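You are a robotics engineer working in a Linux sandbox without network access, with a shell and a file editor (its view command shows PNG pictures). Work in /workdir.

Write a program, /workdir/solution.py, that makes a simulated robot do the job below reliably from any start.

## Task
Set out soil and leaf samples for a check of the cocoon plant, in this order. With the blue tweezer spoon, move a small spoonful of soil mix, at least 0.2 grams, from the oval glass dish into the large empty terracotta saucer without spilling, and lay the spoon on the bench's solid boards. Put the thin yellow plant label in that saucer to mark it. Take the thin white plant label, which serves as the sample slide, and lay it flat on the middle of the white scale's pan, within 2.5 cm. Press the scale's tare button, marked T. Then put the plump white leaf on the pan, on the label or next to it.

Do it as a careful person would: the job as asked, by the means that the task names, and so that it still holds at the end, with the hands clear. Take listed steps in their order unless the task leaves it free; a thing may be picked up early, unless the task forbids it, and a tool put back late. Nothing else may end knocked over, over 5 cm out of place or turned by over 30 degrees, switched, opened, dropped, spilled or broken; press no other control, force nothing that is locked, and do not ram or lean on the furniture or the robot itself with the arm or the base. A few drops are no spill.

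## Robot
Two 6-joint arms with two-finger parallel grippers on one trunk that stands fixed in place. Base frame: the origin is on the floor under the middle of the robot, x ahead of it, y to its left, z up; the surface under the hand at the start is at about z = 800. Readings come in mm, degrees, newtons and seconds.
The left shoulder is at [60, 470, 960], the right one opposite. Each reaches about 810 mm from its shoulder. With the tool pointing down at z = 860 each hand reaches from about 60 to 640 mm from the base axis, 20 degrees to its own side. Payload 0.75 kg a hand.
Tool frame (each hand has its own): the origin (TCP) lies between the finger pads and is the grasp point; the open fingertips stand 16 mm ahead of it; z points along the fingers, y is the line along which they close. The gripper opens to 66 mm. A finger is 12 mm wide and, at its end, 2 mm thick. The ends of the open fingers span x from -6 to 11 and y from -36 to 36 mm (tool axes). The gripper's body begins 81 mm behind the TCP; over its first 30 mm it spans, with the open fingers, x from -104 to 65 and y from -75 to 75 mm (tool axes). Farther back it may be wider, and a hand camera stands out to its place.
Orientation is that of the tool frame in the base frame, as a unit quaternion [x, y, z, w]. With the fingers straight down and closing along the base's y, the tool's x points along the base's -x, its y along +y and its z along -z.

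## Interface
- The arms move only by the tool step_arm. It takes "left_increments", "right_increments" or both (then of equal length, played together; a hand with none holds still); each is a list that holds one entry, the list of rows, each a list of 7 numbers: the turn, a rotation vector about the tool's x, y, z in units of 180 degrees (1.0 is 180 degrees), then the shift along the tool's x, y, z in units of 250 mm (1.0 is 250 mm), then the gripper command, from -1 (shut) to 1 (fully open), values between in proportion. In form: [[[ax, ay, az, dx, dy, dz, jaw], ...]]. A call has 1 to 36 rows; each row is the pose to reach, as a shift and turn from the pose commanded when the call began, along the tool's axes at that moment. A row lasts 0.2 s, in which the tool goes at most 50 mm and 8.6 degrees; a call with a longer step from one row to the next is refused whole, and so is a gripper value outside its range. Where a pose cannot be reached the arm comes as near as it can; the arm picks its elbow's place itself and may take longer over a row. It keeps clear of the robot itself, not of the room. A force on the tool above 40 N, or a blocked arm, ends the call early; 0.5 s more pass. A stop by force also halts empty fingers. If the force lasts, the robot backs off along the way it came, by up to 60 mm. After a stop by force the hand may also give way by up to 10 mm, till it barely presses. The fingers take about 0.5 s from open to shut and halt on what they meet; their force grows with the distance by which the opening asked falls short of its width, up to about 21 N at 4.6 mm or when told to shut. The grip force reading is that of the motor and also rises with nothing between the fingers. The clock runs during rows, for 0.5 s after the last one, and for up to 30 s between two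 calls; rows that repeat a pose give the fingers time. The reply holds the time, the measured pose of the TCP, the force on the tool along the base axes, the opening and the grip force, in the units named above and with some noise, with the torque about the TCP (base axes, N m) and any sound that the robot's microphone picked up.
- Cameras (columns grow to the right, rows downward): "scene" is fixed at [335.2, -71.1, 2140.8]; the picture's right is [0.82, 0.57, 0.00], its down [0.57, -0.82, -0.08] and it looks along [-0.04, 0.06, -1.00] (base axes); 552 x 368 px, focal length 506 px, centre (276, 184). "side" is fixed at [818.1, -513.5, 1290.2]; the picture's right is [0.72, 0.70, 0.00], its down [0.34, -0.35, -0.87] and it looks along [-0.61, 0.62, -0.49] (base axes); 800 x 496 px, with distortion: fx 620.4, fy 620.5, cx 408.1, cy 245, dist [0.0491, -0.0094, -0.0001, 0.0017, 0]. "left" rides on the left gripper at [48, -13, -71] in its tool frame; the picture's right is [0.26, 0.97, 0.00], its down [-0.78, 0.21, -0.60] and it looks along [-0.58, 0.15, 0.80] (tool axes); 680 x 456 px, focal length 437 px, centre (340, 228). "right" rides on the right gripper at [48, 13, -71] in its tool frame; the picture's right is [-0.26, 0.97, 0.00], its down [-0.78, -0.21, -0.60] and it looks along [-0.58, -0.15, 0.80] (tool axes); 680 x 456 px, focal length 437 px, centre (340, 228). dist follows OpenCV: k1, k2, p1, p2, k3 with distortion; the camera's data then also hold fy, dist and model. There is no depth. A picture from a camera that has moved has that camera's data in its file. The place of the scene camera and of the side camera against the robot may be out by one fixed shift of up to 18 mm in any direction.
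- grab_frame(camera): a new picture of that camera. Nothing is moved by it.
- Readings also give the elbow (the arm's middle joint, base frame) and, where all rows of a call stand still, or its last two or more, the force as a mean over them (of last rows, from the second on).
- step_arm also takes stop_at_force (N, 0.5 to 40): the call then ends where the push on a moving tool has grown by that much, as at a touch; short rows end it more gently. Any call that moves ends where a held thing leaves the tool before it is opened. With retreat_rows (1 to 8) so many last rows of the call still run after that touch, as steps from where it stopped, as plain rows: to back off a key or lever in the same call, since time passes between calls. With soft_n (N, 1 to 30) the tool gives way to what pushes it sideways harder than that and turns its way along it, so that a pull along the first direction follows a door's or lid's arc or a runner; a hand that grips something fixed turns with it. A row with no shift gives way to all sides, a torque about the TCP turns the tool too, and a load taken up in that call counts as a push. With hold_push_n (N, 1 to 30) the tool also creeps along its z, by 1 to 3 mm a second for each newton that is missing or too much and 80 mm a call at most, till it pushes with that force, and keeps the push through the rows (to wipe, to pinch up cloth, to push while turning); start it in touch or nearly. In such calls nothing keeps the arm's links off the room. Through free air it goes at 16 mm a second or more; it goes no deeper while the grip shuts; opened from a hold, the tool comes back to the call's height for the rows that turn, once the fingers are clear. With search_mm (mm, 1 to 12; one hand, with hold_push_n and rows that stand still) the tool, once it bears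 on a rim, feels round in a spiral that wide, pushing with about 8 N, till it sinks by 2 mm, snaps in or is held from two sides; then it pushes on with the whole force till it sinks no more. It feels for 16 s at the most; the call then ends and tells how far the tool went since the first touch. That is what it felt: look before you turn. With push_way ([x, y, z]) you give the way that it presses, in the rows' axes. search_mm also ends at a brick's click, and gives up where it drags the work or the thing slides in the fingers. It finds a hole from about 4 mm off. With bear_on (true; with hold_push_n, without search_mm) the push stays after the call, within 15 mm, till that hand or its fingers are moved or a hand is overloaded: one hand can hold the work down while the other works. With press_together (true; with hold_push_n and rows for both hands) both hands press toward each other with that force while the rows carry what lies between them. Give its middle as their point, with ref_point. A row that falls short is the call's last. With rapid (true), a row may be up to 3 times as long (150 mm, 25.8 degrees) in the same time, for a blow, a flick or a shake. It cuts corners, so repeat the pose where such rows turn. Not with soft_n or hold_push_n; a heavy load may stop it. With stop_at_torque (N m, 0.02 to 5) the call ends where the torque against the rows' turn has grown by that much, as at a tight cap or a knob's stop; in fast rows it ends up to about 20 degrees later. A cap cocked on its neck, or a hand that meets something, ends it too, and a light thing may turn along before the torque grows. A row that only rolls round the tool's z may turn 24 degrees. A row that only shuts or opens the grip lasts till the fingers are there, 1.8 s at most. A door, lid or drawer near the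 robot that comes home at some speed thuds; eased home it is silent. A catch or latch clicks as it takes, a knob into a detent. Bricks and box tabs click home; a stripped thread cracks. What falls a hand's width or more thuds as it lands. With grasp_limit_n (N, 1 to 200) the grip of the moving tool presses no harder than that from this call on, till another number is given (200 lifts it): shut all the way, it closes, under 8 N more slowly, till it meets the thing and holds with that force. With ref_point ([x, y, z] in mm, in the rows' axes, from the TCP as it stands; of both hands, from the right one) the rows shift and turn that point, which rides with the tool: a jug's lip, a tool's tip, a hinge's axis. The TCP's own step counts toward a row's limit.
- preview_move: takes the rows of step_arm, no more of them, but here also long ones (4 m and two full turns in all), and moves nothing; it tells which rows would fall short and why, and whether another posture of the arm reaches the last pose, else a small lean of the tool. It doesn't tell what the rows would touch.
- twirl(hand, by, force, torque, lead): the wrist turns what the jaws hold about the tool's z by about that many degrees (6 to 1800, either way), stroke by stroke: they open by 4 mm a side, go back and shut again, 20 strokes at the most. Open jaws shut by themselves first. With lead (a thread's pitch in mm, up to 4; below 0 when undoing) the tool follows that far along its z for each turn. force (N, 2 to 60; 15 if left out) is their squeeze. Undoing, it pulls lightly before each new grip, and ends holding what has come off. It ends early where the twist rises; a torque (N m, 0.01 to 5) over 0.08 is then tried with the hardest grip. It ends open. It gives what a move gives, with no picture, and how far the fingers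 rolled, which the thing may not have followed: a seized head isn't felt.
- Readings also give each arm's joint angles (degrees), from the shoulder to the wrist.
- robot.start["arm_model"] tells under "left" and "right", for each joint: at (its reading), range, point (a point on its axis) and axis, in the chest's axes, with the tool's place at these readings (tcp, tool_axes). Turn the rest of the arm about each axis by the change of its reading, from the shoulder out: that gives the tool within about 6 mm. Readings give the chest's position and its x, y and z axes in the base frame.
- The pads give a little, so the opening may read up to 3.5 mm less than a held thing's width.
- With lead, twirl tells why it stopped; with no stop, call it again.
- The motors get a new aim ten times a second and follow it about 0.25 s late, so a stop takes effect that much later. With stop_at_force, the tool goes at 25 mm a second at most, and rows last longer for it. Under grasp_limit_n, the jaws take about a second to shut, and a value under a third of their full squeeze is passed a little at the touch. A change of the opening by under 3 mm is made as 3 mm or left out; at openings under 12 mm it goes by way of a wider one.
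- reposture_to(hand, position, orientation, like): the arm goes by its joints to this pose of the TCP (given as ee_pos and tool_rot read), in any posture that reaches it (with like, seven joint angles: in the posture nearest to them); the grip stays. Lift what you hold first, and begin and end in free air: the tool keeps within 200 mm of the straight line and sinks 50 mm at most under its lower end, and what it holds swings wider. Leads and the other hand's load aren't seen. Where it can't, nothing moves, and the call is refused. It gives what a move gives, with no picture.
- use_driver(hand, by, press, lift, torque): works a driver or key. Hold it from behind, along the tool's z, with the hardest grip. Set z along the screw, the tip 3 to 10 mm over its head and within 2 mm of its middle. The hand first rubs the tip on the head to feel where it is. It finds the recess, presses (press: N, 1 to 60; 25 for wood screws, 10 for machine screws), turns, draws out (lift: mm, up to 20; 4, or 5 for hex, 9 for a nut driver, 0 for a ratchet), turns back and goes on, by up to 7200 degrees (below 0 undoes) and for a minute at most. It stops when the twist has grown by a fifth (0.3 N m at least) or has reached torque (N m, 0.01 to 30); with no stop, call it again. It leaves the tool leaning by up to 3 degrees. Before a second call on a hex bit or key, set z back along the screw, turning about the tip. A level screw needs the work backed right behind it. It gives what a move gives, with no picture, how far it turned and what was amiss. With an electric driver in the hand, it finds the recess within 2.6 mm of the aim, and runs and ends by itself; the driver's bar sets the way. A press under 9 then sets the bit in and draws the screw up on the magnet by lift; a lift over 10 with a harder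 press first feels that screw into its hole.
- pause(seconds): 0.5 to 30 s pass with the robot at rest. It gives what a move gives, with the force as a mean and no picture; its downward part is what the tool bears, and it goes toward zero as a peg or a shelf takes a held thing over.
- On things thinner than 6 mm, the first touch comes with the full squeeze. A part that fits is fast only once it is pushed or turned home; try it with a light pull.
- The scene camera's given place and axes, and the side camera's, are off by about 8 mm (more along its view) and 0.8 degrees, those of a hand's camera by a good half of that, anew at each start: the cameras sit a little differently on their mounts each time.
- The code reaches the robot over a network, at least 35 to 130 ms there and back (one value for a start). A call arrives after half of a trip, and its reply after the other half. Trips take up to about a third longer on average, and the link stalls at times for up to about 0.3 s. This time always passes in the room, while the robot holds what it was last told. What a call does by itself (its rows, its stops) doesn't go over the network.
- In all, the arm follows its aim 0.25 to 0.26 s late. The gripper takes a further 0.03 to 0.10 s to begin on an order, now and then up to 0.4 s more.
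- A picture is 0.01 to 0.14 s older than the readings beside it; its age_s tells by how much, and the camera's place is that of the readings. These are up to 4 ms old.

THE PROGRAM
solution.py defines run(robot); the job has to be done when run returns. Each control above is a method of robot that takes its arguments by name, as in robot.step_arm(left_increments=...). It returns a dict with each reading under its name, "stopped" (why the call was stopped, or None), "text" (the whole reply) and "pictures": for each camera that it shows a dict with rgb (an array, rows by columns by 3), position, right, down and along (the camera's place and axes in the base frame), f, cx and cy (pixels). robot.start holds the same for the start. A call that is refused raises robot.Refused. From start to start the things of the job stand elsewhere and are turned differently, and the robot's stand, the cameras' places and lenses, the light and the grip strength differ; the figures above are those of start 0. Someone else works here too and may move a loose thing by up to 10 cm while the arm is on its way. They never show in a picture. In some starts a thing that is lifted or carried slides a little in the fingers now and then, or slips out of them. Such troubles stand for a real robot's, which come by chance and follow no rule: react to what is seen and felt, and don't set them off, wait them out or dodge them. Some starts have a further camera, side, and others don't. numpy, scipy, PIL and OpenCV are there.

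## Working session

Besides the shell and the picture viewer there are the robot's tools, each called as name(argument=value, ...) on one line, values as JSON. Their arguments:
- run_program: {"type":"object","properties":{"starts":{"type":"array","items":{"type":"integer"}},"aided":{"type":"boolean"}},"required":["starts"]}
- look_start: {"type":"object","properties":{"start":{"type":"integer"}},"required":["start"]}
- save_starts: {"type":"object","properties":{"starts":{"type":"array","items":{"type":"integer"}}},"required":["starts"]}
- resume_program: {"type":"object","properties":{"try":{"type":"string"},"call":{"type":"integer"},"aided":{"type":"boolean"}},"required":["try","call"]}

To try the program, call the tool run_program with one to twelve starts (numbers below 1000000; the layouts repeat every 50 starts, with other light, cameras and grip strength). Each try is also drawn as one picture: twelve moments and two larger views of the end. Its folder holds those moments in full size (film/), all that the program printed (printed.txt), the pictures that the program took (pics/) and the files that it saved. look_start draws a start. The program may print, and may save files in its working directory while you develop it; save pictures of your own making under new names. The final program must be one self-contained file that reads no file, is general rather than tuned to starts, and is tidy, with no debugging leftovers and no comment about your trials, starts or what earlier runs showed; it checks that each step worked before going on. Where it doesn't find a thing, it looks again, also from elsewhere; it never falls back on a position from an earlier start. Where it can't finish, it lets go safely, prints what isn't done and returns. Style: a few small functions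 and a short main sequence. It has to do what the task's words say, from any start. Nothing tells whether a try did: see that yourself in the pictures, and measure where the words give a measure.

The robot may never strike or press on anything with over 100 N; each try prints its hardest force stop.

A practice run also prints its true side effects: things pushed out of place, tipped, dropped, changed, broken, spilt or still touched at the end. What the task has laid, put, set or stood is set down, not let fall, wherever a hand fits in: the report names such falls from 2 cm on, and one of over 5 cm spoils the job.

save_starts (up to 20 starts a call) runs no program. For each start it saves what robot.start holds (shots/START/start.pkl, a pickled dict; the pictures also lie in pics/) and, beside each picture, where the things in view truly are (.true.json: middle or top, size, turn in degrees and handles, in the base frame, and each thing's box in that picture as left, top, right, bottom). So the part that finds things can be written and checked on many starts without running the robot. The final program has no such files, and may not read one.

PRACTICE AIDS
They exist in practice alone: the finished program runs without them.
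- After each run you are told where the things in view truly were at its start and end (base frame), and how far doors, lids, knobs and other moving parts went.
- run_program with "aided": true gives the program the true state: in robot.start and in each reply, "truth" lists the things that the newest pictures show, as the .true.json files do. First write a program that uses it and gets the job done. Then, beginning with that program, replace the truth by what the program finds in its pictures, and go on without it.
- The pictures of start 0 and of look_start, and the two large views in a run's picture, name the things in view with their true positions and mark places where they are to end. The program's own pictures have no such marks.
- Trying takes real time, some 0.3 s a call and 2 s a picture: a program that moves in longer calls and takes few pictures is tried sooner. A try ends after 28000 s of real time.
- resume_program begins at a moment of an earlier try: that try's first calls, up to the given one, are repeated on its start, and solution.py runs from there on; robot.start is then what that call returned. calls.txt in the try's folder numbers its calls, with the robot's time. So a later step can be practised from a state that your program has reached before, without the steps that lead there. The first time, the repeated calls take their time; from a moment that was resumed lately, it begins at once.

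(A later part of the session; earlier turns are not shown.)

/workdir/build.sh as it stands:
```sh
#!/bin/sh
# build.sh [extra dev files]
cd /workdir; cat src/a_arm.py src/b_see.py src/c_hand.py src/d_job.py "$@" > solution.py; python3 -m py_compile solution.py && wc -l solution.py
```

run_program(starts=[5694,6000,6026,6019,6032,6043], aided=true)

```text
start 5694: the program ran to its end; ended at 229 s after 95 calls; force stops 0; side effects: label doesn't lie flat; picture: runs/039_start5694/film.png
truly, at the start (base frame, mm): tweezer spoon middle [295.0, -295.0, 805.0], turned 82.0 degrees; oval glass dish middle [410.0, -5.0, 826.0], turned 0.0 degrees; pot saucer middle [430.0, -210.0, 810.0], turned -90.0 degrees; potting bench top [460.0, -50.0, 800.0], turned -90.0 degrees; plant label middle [570.0, -180.0, 861.0], turned 0.0 degrees; plant label middle [576.0, 170.0, 848.0], turned 0.0 degrees; kitchen scale pan top [408.0, 240.0, 818.0], turned -90.0 degrees; kitchen scale tare button middle [304.0, 185.0, 819.0], slid to -0.0 (shut 0.0, open 2.0); cocoon plant leaf middle [616.0, 253.0, 805.0], turned -21.0 degrees; kitchen scale middle [390.0, 240.0, 809.0], turned -90.0 degrees; sprung prong of the tweezer spoon middle [285.0, -322.0, 805.0], turned to -0.0 degrees (shut 0.0, open 15.0); little terracotta pot middle [570.0, -180.0, 830.0], turned -90.0 degrees; shrivelled leaf middle [543.0, -282.0, 803.0], turned -55.0 degrees; little terracotta pot middle [620.0, 170.0, 830.0], turned -90.0 degrees; cream glazed pot middle [575.0, -435.0, 858.0], turned -90.0 degrees; fertiliser saucer middle [625.0, 340.0, 809.0], turned -90.0 degrees
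truly, at the end (base frame, mm): tweezer spoon middle [297.0, -299.0, 805.0], turned 99.0 degrees; oval glass dish middle [410.0, -5.0, 826.0], turned 0.0 degrees; pot saucer middle [430.0, -210.0, 810.0], turned -90.0 degrees; potting bench top [460.0, -50.0, 800.0], turned -90.0 degrees; plant label middle [570.0, -180.0, 861.0], turned 0.0 degrees; plant label middle [576.0, 170.0, 848.0], turned 0.0 degrees; kitchen scale pan top [408.0, 240.0, 818.0], turned -90.0 degrees; kitchen scale tare button middle [304.0, 185.0, 819.0], slid to -0.0 (shut 0.0, open 2.0); cocoon plant leaf middle [616.0, 253.0, 805.0], turned -21.0 degrees; sprung prong of the tweezer spoon middle [294.0, -327.0, 805.0], turned to -0.0 degrees (shut 0.0, open 15.0); shrivelled leaf middle [543.0, -282.0, 803.0], turned -55.0 degrees; kitchen scale middle [390.0, 240.0, 809.0], turned -90.0 degrees; little terracotta pot middle [570.0, -180.0, 830.0], turned -90.0 degrees; tool drawer middle [416.0, -50.0, 705.0], slid to 0.0 (shut 0.0, open 320.0); cream glazed pot middle [575.0, -435.0, 858.0], turned -90.0 degrees; lid middle [600.0, 505.0, 894.0], turned -90.0 degrees
truly, parts that move: kitchen scale tare button slides from 0 (shut) to 2 (open) mm: -0 at the start, -0 to -0 on the way, -0 at the end; sprung prong of the tweezer spoon turns from 0 (shut) to 15 (open) degrees: -0 at the start, -0 to -0 on the way, -0 at the end; tool drawer slides from 0 (shut) to 320 (open) mm: 0 at the start, 0 to 0 on the way, 0 at the end

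start 6000: the program ran to its end; ended at 226 s after 97 calls; force stops 0; side effects: label doesn't lie flat; picture: runs/039_start6000/film.png
truly, at the start (base frame, mm): tweezer spoon middle [270.0, -167.0, 805.0], turned 85.0 degrees; oval glass dish middle [410.0, 45.0, 826.0], turned 0.0 degrees; pot saucer middle [430.0, -160.0, 810.0], turned -90.0 degrees; potting bench top [460.0, 0.0, 800.0], turned -90.0 degrees; plant label middle [570.0, -130.0, 861.0], turned 0.0 degrees; plant label middle [576.0, 220.0, 848.0], turned 0.0 degrees; kitchen scale pan top [408.0, 290.0, 818.0], turned -90.0 degrees; kitchen scale tare button middle [304.0, 235.0, 819.0], slid to -0.0 (shut 0.0, open 2.0); cocoon plant leaf middle [535.0, 279.0, 805.0], turned -129.0 degrees; sprung prong of the tweezer spoon middle [261.0, -194.0, 805.0], turned to -0.0 degrees (shut 0.0, open 15.0); little terracotta pot middle [570.0, -130.0, 830.0], turned -90.0 degrees; kitchen scale middle [390.0, 290.0, 809.0], turned -90.0 degrees; shrivelled leaf middle [543.0, -232.0, 803.0], turned -55.0 degrees; little terracotta pot middle [620.0, 220.0, 830.0], turned -90.0 degrees; cream glazed pot middle [575.0, -385.0, 858.0], turned -90.0 degrees; fertiliser saucer middle [625.0, 390.0, 809.0], turned -90.0 degrees
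truly, at the end (base frame, mm): tweezer spoon middle [267.0, -166.0, 805.0], turned 100.0 degrees; oval glass dish middle [410.0, 45.0, 826.0], turned 0.0 degrees; pot saucer middle [430.0, -160.0, 810.0], turned -90.0 degrees; potting bench top [460.0, 0.0, 800.0], turned -90.0 degrees; plant label middle [570.0, -130.0, 861.0], turned 0.0 degrees; plant label middle [576.0, 220.0, 848.0], turned 0.0 degrees; kitchen scale pan top [408.0, 290.0, 818.0], turned -90.0 degrees; kitchen scale tare button middle [304.0, 235.0, 819.0], slid to -0.0 (shut 0.0, open 2.0); cocoon plant leaf middle [535.0, 279.0, 805.0], turned -129.0 degrees; sprung prong of the tweezer spoon middle [265.0, -195.0, 805.0], turned to -0.0 degrees (shut 0.0, open 15.0); kitchen scale middle [390.0, 290.0, 809.0], turned -90.0 degrees; tool drawer middle [416.0, 0.0, 705.0], slid to 0.0 (shut 0.0, open 320.0); shrivelled leaf middle [543.0, -232.0, 803.0], turned -55.0 degrees; little terracotta pot middle [570.0, -130.0, 830.0], turned -90.0 degrees; lid middle [600.0, 555.0, 894.0], turned -90.0 degrees; fertiliser jar middle [600.0, 555.0, 849.0], turned -90.0 degrees
truly, parts that move: kitchen scale tare button slides from 0 (shut) to 2 (open) mm: -0 at the start, -0 to -0 on the way, -0 at the end; sprung prong of the tweezer spoon turns from 0 (shut) to 15 (open) degrees: -0 at the start, -0 to 1.1 on the way, -0 at the end; tool drawer slides from 0 (shut) to 320 (open) mm: 0 at the start, 0 to 0 on the way, 0 at the end

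start 6026: the program ran to its end; ended at 228 s after 99 calls; force stops 0; side effects: label doesn't lie flat; picture: runs/039_start6026/film.png
truly, at the start (base frame, mm): tweezer spoon middle [311.0, -220.0, 805.0], turned 70.0 degrees; oval glass dish middle [410.0, -5.0, 826.0], turned 0.0 degrees; pot saucer middle [437.0, -205.0, 810.0], turned 178.0 degrees; potting bench top [460.0, -50.0, 800.0], turned -90.0 degrees; plant label middle [570.0, -180.0, 861.0], turned 0.0 degrees; plant label middle [576.0, 170.0, 848.0], turned 0.0 degrees; kitchen scale pan top [408.0, 240.0, 818.0], turned -90.0 degrees; kitchen scale tare button middle [304.0, 185.0, 819.0], slid to -0.0 (shut 0.0, open 2.0); cocoon plant leaf middle [517.0, 356.0, 805.0], turned 89.0 degrees; kitchen scale middle [390.0, 240.0, 809.0], turned -90.0 degrees; sprung prong of the tweezer spoon middle [295.0, -244.0, 805.0], turned to -0.0 degrees (shut 0.0, open 15.0); little terracotta pot middle [620.0, 170.0, 830.0], turned -90.0 degrees; fertiliser saucer middle [625.0, 340.0, 809.0], turned -90.0 degrees; little terracotta pot middle [570.0, -180.0, 830.0], turned -90.0 degrees; lid middle [600.0, 505.0, 894.0], turned -90.0 degrees; shrivelled leaf middle [543.0, -282.0, 803.0], turned -55.0 degrees
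truly, at the end (base frame, mm): tweezer spoon middle [314.0, -219.0, 805.0], turned 99.0 degrees; oval glass dish middle [410.0, -5.0, 826.0], turned 0.0 degrees; pot saucer middle [437.0, -205.0, 810.0], turned 178.0 degrees; potting bench top [460.0, -50.0, 800.0], turned -90.0 degrees; plant label middle [570.0, -180.0, 861.0], turned 0.0 degrees; plant label middle [576.0, 170.0, 848.0], turned 0.0 degrees; kitchen scale pan top [408.0, 240.0, 818.0], turned -90.0 degrees; kitchen scale tare button middle [304.0, 185.0, 819.0], slid to -0.0 (shut 0.0, open 2.0); cocoon plant leaf middle [517.0, 356.0, 805.0], turned 89.0 degrees; sprung prong of the tweezer spoon middle [312.0, -248.0, 805.0], turned to -0.0 degrees (shut 0.0, open 15.0); tool drawer middle [416.0, -50.0, 705.0], slid to 0.0 (shut 0.0, open 320.0); shrivelled leaf middle [543.0, -282.0, 803.0], turned -55.0 degrees; little terracotta pot middle [570.0, -180.0, 830.0], turned -90.0 degrees; kitchen scale middle [390.0, 240.0, 809.0], turned -90.0 degrees; lid middle [600.0, 505.0, 894.0], turned -90.0 degrees; cream glazed pot middle [575.0, -435.0, 858.0], turned -90.0 degrees
truly, parts that move: kitchen scale tare button slides from 0 (shut) to 2 (open) mm: -0 at the start, -0 to -0 on the way, -0 at the end; sprung prong of the tweezer spoon turns from 0 (shut) to 15 (open) degrees: -0 at the start, -0 to -0 on the way, -0 at the end; tool drawer slides from 0 (shut) to 320 (open) mm: 0 at the start, 0 to 0 on the way, 0 at the end

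start 6019: the program ran to its end; ended at 307 s after 128 calls; force stops 0; side effects: label doesn't lie flat; picture: runs/039_start6019/film.png
truly, at the start (base frame, mm): tweezer spoon middle [351.0, -258.0, 805.0], turned 72.0 degrees; oval glass dish middle [419.0, 6.0, 826.0], turned -3.0 degrees; pot saucer middle [481.0, -232.0, 810.0], turned -174.0 degrees; potting bench top [510.0, -50.0, 800.0], turned -90.0 degrees; plant label middle [620.0, -180.0, 861.0], turned 0.0 degrees; plant label middle [626.0, 170.0, 848.0], turned 0.0 degrees; kitchen scale pan top [458.0, 240.0, 818.0], turned -90.0 degrees; kitchen scale tare button middle [354.0, 185.0, 819.0], slid to -0.0 (shut 0.0, open 2.0); cocoon plant leaf middle [563.0, 370.0, 805.0], turned -93.0 degrees; kitchen scale middle [440.0, 240.0, 809.0], turned -90.0 degrees; sprung prong of the tweezer spoon middle [336.0, -283.0, 805.0], turned to -0.0 degrees (shut 0.0, open 15.0); little terracotta pot middle [620.0, -180.0, 830.0], turned -90.0 degrees; little terracotta pot middle [670.0, 170.0, 830.0], turned -90.0 degrees; shrivelled leaf middle [593.0, -282.0, 803.0], turned -55.0 degrees; fertiliser saucer middle [675.0, 340.0, 809.0], turned -90.0 degrees; lid middle [650.0, 505.0, 894.0], turned -90.0 degrees
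truly, at the end (base frame, mm): tweezer spoon middle [356.0, -259.0, 805.0], turned 99.0 degrees; oval glass dish middle [419.0, 6.0, 826.0], turned -3.0 degrees; pot saucer middle [481.0, -232.0, 810.0], turned -174.0 degrees; potting bench top [510.0, -50.0, 800.0], turned -90.0 degrees; plant label middle [620.0, -180.0, 861.0], turned 0.0 degrees; plant label middle [626.0, 170.0, 848.0], turned 0.0 degrees; kitchen scale pan top [458.0, 240.0, 818.0], turned -90.0 degrees; kitchen scale tare button middle [354.0, 185.0, 819.0], slid to -0.0 (shut 0.0, open 2.0); cocoon plant leaf middle [563.0, 370.0, 805.0], turned -93.0 degrees; sprung prong of the tweezer spoon middle [353.0, -288.0, 805.0], turned to -0.0 degrees (shut 0.0, open 15.0); shrivelled leaf middle [593.0, -282.0, 803.0], turned -55.0 degrees; tool drawer middle [466.0, -50.0, 705.0], slid to 0.0 (shut 0.0, open 320.0); little terracotta pot middle [620.0, -180.0, 830.0], turned -90.0 degrees; kitchen scale middle [440.0, 240.0, 809.0], turned -90.0 degrees; cream glazed pot middle [625.0, -435.0, 858.0], turned -90.0 degrees; lid middle [650.0, 505.0, 894.0], turned -90.0 degrees
truly, parts that move: kitchen scale tare button slides from 0 (shut) to 2 (open) mm: -0 at the start, -0 to -0 on the way, -0 at the end; sprung prong of the tweezer spoon turns from 0 (shut) to 15 (open) degrees: -0 at the start, -0 to -0 on the way, -0 at the end; tool drawer slides from 0 (shut) to 320 (open) mm: 0 at the start, 0 to 0 on the way, 0 at the end; cloth drawer slides from 0 (shut) to 320 (open) mm: 0 at the start, 0 to 0 on the way, 0 at the end

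start 6032: the program ran to its end; ended at 259 s after 116 calls; force stops 0; side effects: label doesn't lie flat; picture: runs/039_start6032/film.png
truly, at the start (base frame, mm): tweezer spoon middle [343.0, -173.0, 805.0], turned 55.0 degrees; oval glass dish middle [460.0, 45.0, 826.0], turned 0.0 degrees; pot saucer middle [490.0, -192.0, 810.0], turned 84.0 degrees; potting bench top [510.0, 0.0, 800.0], turned -90.0 degrees; plant label middle [620.0, -130.0, 861.0], turned 0.0 degrees; plant label middle [626.0, 220.0, 848.0], turned 0.0 degrees; kitchen scale pan top [458.0, 290.0, 818.0], turned -90.0 degrees; kitchen scale tare button middle [354.0, 235.0, 819.0], slid to -0.0 (shut 0.0, open 2.0); cocoon plant leaf middle [581.0, 415.0, 805.0], turned 41.0 degrees; sprung prong of the tweezer spoon middle [322.0, -192.0, 805.0], turned to -0.0 degrees (shut 0.0, open 15.0); kitchen scale middle [440.0, 290.0, 809.0], turned -90.0 degrees; little terracotta pot middle [620.0, -130.0, 830.0], turned -90.0 degrees; tool drawer middle [466.0, 0.0, 705.0], slid to 0.0 (shut 0.0, open 320.0); shrivelled leaf middle [593.0, -232.0, 803.0], turned -55.0 degrees; cream glazed pot middle [625.0, -385.0, 858.0], turned -90.0 degrees; little terracotta pot middle [670.0, 220.0, 830.0], turned -90.0 degrees
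truly, at the end (base frame, mm): tweezer spoon middle [348.0, -173.0, 805.0], turned 99.0 degrees; oval glass dish middle [460.0, 45.0, 826.0], turned 0.0 degrees; pot saucer middle [490.0, -192.0, 810.0], turned 84.0 degrees; potting bench top [510.0, 0.0, 800.0], turned -90.0 degrees; plant label middle [620.0, -130.0, 861.0], turned 0.0 degrees; plant label middle [626.0, 220.0, 848.0], turned 0.0 degrees; kitchen scale pan top [458.0, 290.0, 818.0], turned -90.0 degrees; kitchen scale tare button middle [354.0, 235.0, 819.0], slid to -0.0 (shut 0.0, open 2.0); cocoon plant leaf middle [581.0, 415.0, 805.0], turned 41.0 degrees; sprung prong of the tweezer spoon middle [346.0, -201.0, 805.0], turned to -0.0 degrees (shut 0.0, open 15.0); tool drawer middle [466.0, 0.0, 705.0], slid to 0.0 (shut 0.0, open 320.0); kitchen scale middle [440.0, 290.0, 809.0], turned -90.0 degrees; shrivelled leaf middle [593.0, -232.0, 803.0], turned -55.0 degrees; little terracotta pot middle [620.0, -130.0, 830.0], turned -90.0 degrees; cream glazed pot middle [625.0, -385.0, 858.0], turned -90.0 degrees; lid middle [650.0, 555.0, 894.0], turned -90.0 degrees
truly, parts that move: kitchen scale tare button slides from 0 (shut) to 2 (open) mm: -0 at the start, -0 to -0 on the way, -0 at the end; sprung prong of the tweezer spoon turns from 0 (shut) to 15 (open) degrees: -0 at the start, -0 to -0 on the way, -0 at the end; tool drawer slides from 0 (shut) to 320 (open) mm: 0 at the start, 0 to 0 on the way, 0 at the end; label drawer slides from 0 (shut) to 320 (open) mm: 0 at the start, 0 to 0 on the way, 0 at the end; cloth drawer slides from 0 (shut) to 320 (open) mm: 0 at the start, 0 to 0 on the way, 0 at the end

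start 6043: the program ran to its end; ended at 229 s after 97 calls; force stops 0; side effects: label doesn't lie flat; picture: runs/039_start6043/film.png
truly, at the start (base frame, mm): tweezer spoon middle [302.0, -359.0, 805.0], turned 105.0 degrees; oval glass dish middle [410.0, -55.0, 826.0], turned 0.0 degrees; pot saucer middle [432.0, -275.0, 810.0], turned 0.0 degrees; potting bench top [460.0, -100.0, 800.0], turned -90.0 degrees; plant label middle [570.0, -230.0, 861.0], turned 0.0 degrees; plant label middle [576.0, 120.0, 848.0], turned 0.0 degrees; kitchen scale pan top [408.0, 190.0, 818.0], turned -90.0 degrees; kitchen scale tare button middle [304.0, 135.0, 819.0], slid to -0.0 (shut 0.0, open 2.0); cocoon plant leaf middle [553.0, 174.0, 805.0], turned -61.0 degrees; kitchen scale middle [390.0, 190.0, 809.0], turned -90.0 degrees; sprung prong of the tweezer spoon middle [303.0, -387.0, 805.0], turned to -0.0 degrees (shut 0.0, open 15.0); little terracotta pot middle [620.0, 120.0, 830.0], turned -90.0 degrees; little terracotta pot middle [570.0, -230.0, 830.0], turned -90.0 degrees; tool drawer middle [416.0, -100.0, 705.0], slid to 0.0 (shut 0.0, open 320.0); shrivelled leaf middle [543.0, -332.0, 803.0], turned -55.0 degrees; fertiliser saucer middle [625.0, 290.0, 809.0], turned -90.0 degrees
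truly, at the end (base frame, mm): tweezer spoon middle [303.0, -362.0, 805.0], turned 98.0 degrees; oval glass dish middle [410.0, -55.0, 826.0], turned 0.0 degrees; pot saucer middle [432.0, -275.0, 810.0], turned 0.0 degrees; potting bench top [460.0, -100.0, 800.0], turned -90.0 degrees; plant label middle [570.0, -230.0, 861.0], turned 0.0 degrees; plant label middle [576.0, 120.0, 848.0], turned 0.0 degrees; kitchen scale pan top [408.0, 190.0, 818.0], turned -90.0 degrees; kitchen scale tare button middle [304.0, 135.0, 819.0], slid to -0.0 (shut 0.0, open 2.0); cocoon plant leaf middle [553.0, 174.0, 805.0], turned -61.0 degrees; sprung prong of the tweezer spoon middle [301.0, -390.0, 805.0], turned to -0.0 degrees (shut 0.0, open 15.0); shrivelled leaf middle [543.0, -332.0, 803.0], turned -55.0 degrees; little terracotta pot middle [570.0, -230.0, 830.0], turned -90.0 degrees; kitchen scale middle [390.0, 190.0, 809.0], turned -90.0 degrees; tool drawer middle [416.0, -100.0, 705.0], slid to 0.0 (shut 0.0, open 320.0); lid middle [600.0, 455.0, 894.0], turned -90.0 degrees; cream glazed pot middle [575.0, -485.0, 858.0], turned -90.0 degrees
truly, parts that move: kitchen scale tare button slides from 0 (shut) to 2 (open) mm: -0 at the start, -0 to -0 on the way, -0 at the end; sprung prong of the tweezer spoon turns from 0 (shut) to 15 (open) degrees: -0 at the start, -0 to -0 on the way, -0 at the end; tool drawer slides from 0 (shut) to 320 (open) mm: 0 at the start, 0 to 0 on the way, 0 at the end; cloth drawer slides from 0 (shut) to 320 (open) mm: 0 at the start, 0 to 0 on the way, 0 at the end
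```

```bash
cd /workdir && python3 tools/sum.py 039; grep -h "granules\|== " runs/039_start6019/dev.txt | head -30
```

```text
5694 (229s) Sr; g0; g840; 68:PRINT spoon put away True 0; 95:PRINT spoon put away True 1
6000 (226s) Sr; g0; g592; 67:PRINT spoon put away False 0; 74:tr spoon m0.70 d2.4; 97:PRINT spoon put away True 1
6019 (307s) Sr; g0; g55; g742; 98:PRINT spoon put away True 0; 128:PRINT spoon put away True 1
6026 (228s) Sr; g0; g302; 67:PRINT spoon put away True 0; 99:PRINT spoon put away True 1
6032 (259s) Sr; g0; g924; 83:PRINT spoon put away True 0; 116:PRINT spoon put away True 1
6043 (229s) Sr; g0; g851; 65:PRINT spoon put away True 0; 97:PRINT spoon put away True 1
[26 54s]   granules 0
[26 54s] == enough_soil False
[55 131s] == move_soil None
[58 140s]   granules 55
[58 140s] == enough_soil False
[90 221s] == move_soil None
[93 229s]   granules 742
[93 229s] == enough_soil True
[98 236s] == spoon_put_away True
[122 295s] == put_spoon_away None
[128 307s] == spoon_put_away True
```

View /workdir/runs/039_start6026/film.png

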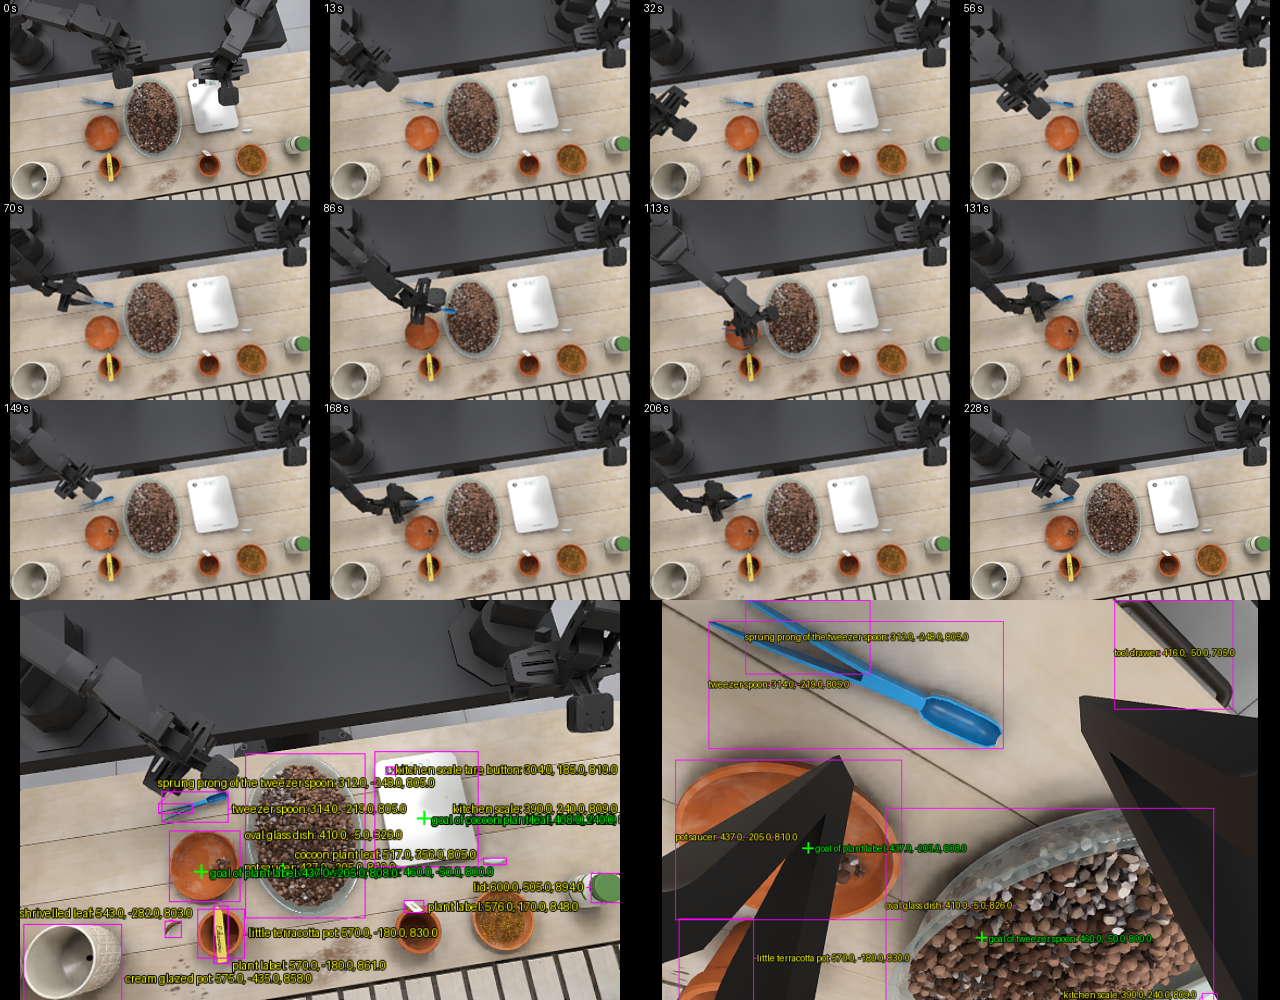

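```bash
cd /workdir && ./build.sh && awk 'length>120' solution.py | wc -l && md5sum solution.py && cp solution.py old/solution_040.py && cp -r src old/src_040 && diff old/solution_038.py solution.py; ls runs | sed 's/.*start//' | sort -n | uniq | tail -25 | tr '\n' ' '
```

```text
1248 solution.py
0
51882f6d84b8fa001f9572bd4c37b82f  solution.py
715a716
>         self.emptyings = 0         # how often the spoon was taken up again to empty it
955c956
< POUR = [(0, 70, -4), (2, 32, 0), (7, 23, 30), (10, 23, 60), (10, 25, 85)]
---
> POUR = [(0, 70, -4), (2, 32, 0), (5, 27, 15), (7, 23, 30), (10, 23, 60), (10, 25, 85)]
1004,1005c1005,1006
< def pour(hand):
<     """Tips the spoon low over the saucer and then, a little higher, past upright so that no grain stays in it."""
---
> def pour(hand, pitches=(105,)):
>     """Tips the spoon low over the saucer and then, a little higher, past upright to the greatest pitch it can."""
1007,1009c1008,1010
<         for yaw, swing, height in product(range(0, 140, 10), range(0, 106, 15), (40, 55)):
<             spoons = spoon_course(apply(saucer, [0, 0, FLOOR]), yaw, POUR + [(5, height, 105)], swing)
<             cost = abs(yaw - 75) / 30 + abs(swing - 45) / 60 + (height - 40) / 10
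---
>         for yaw, swing, height, pitch in product(range(0, 140, 10), range(0, 106, 15), (40, 55), pitches):
>             spoons = spoon_course(apply(saucer, [0, 0, FLOOR]), yaw, POUR + [(5, height, pitch)], swing)
>             cost = abs(yaw - 75) / 30 + abs(swing - 45) / 60 + (height - 40) / 10 + (max(pitches) - pitch) / 3
1064c1065
<     """Whether the spoon lies free on the boards, with nothing but blue to be seen in its bowl."""
---
>     """Whether the spoon lies free on the boards, with only blue to be seen in its bowl unless a grain is stuck fast."""
1069c1070,1071
<     return foreign.sum() < 12 and hand.on_boards(points).all() and hand.room(points).min() > 0 and not hand.fumbled
---
>     emptied = foreign.sum() < 12 or hand.emptyings > 4
>     return emptied and hand.on_boards(points).all() and hand.room(points).min() > 0 and not hand.fumbled
1072a1075
>     hand.emptyings += 1
1074c1077
<     pour(hand)
---
>     pour(hand, (105, 113, 121))
3735 3788 3839 3891 3942 3993 4046 4098 5100 5151 5203 5255 5308 5359 5417 5470 5523 5579 5631 5694 6000 6019 6026 6032 6043 
```

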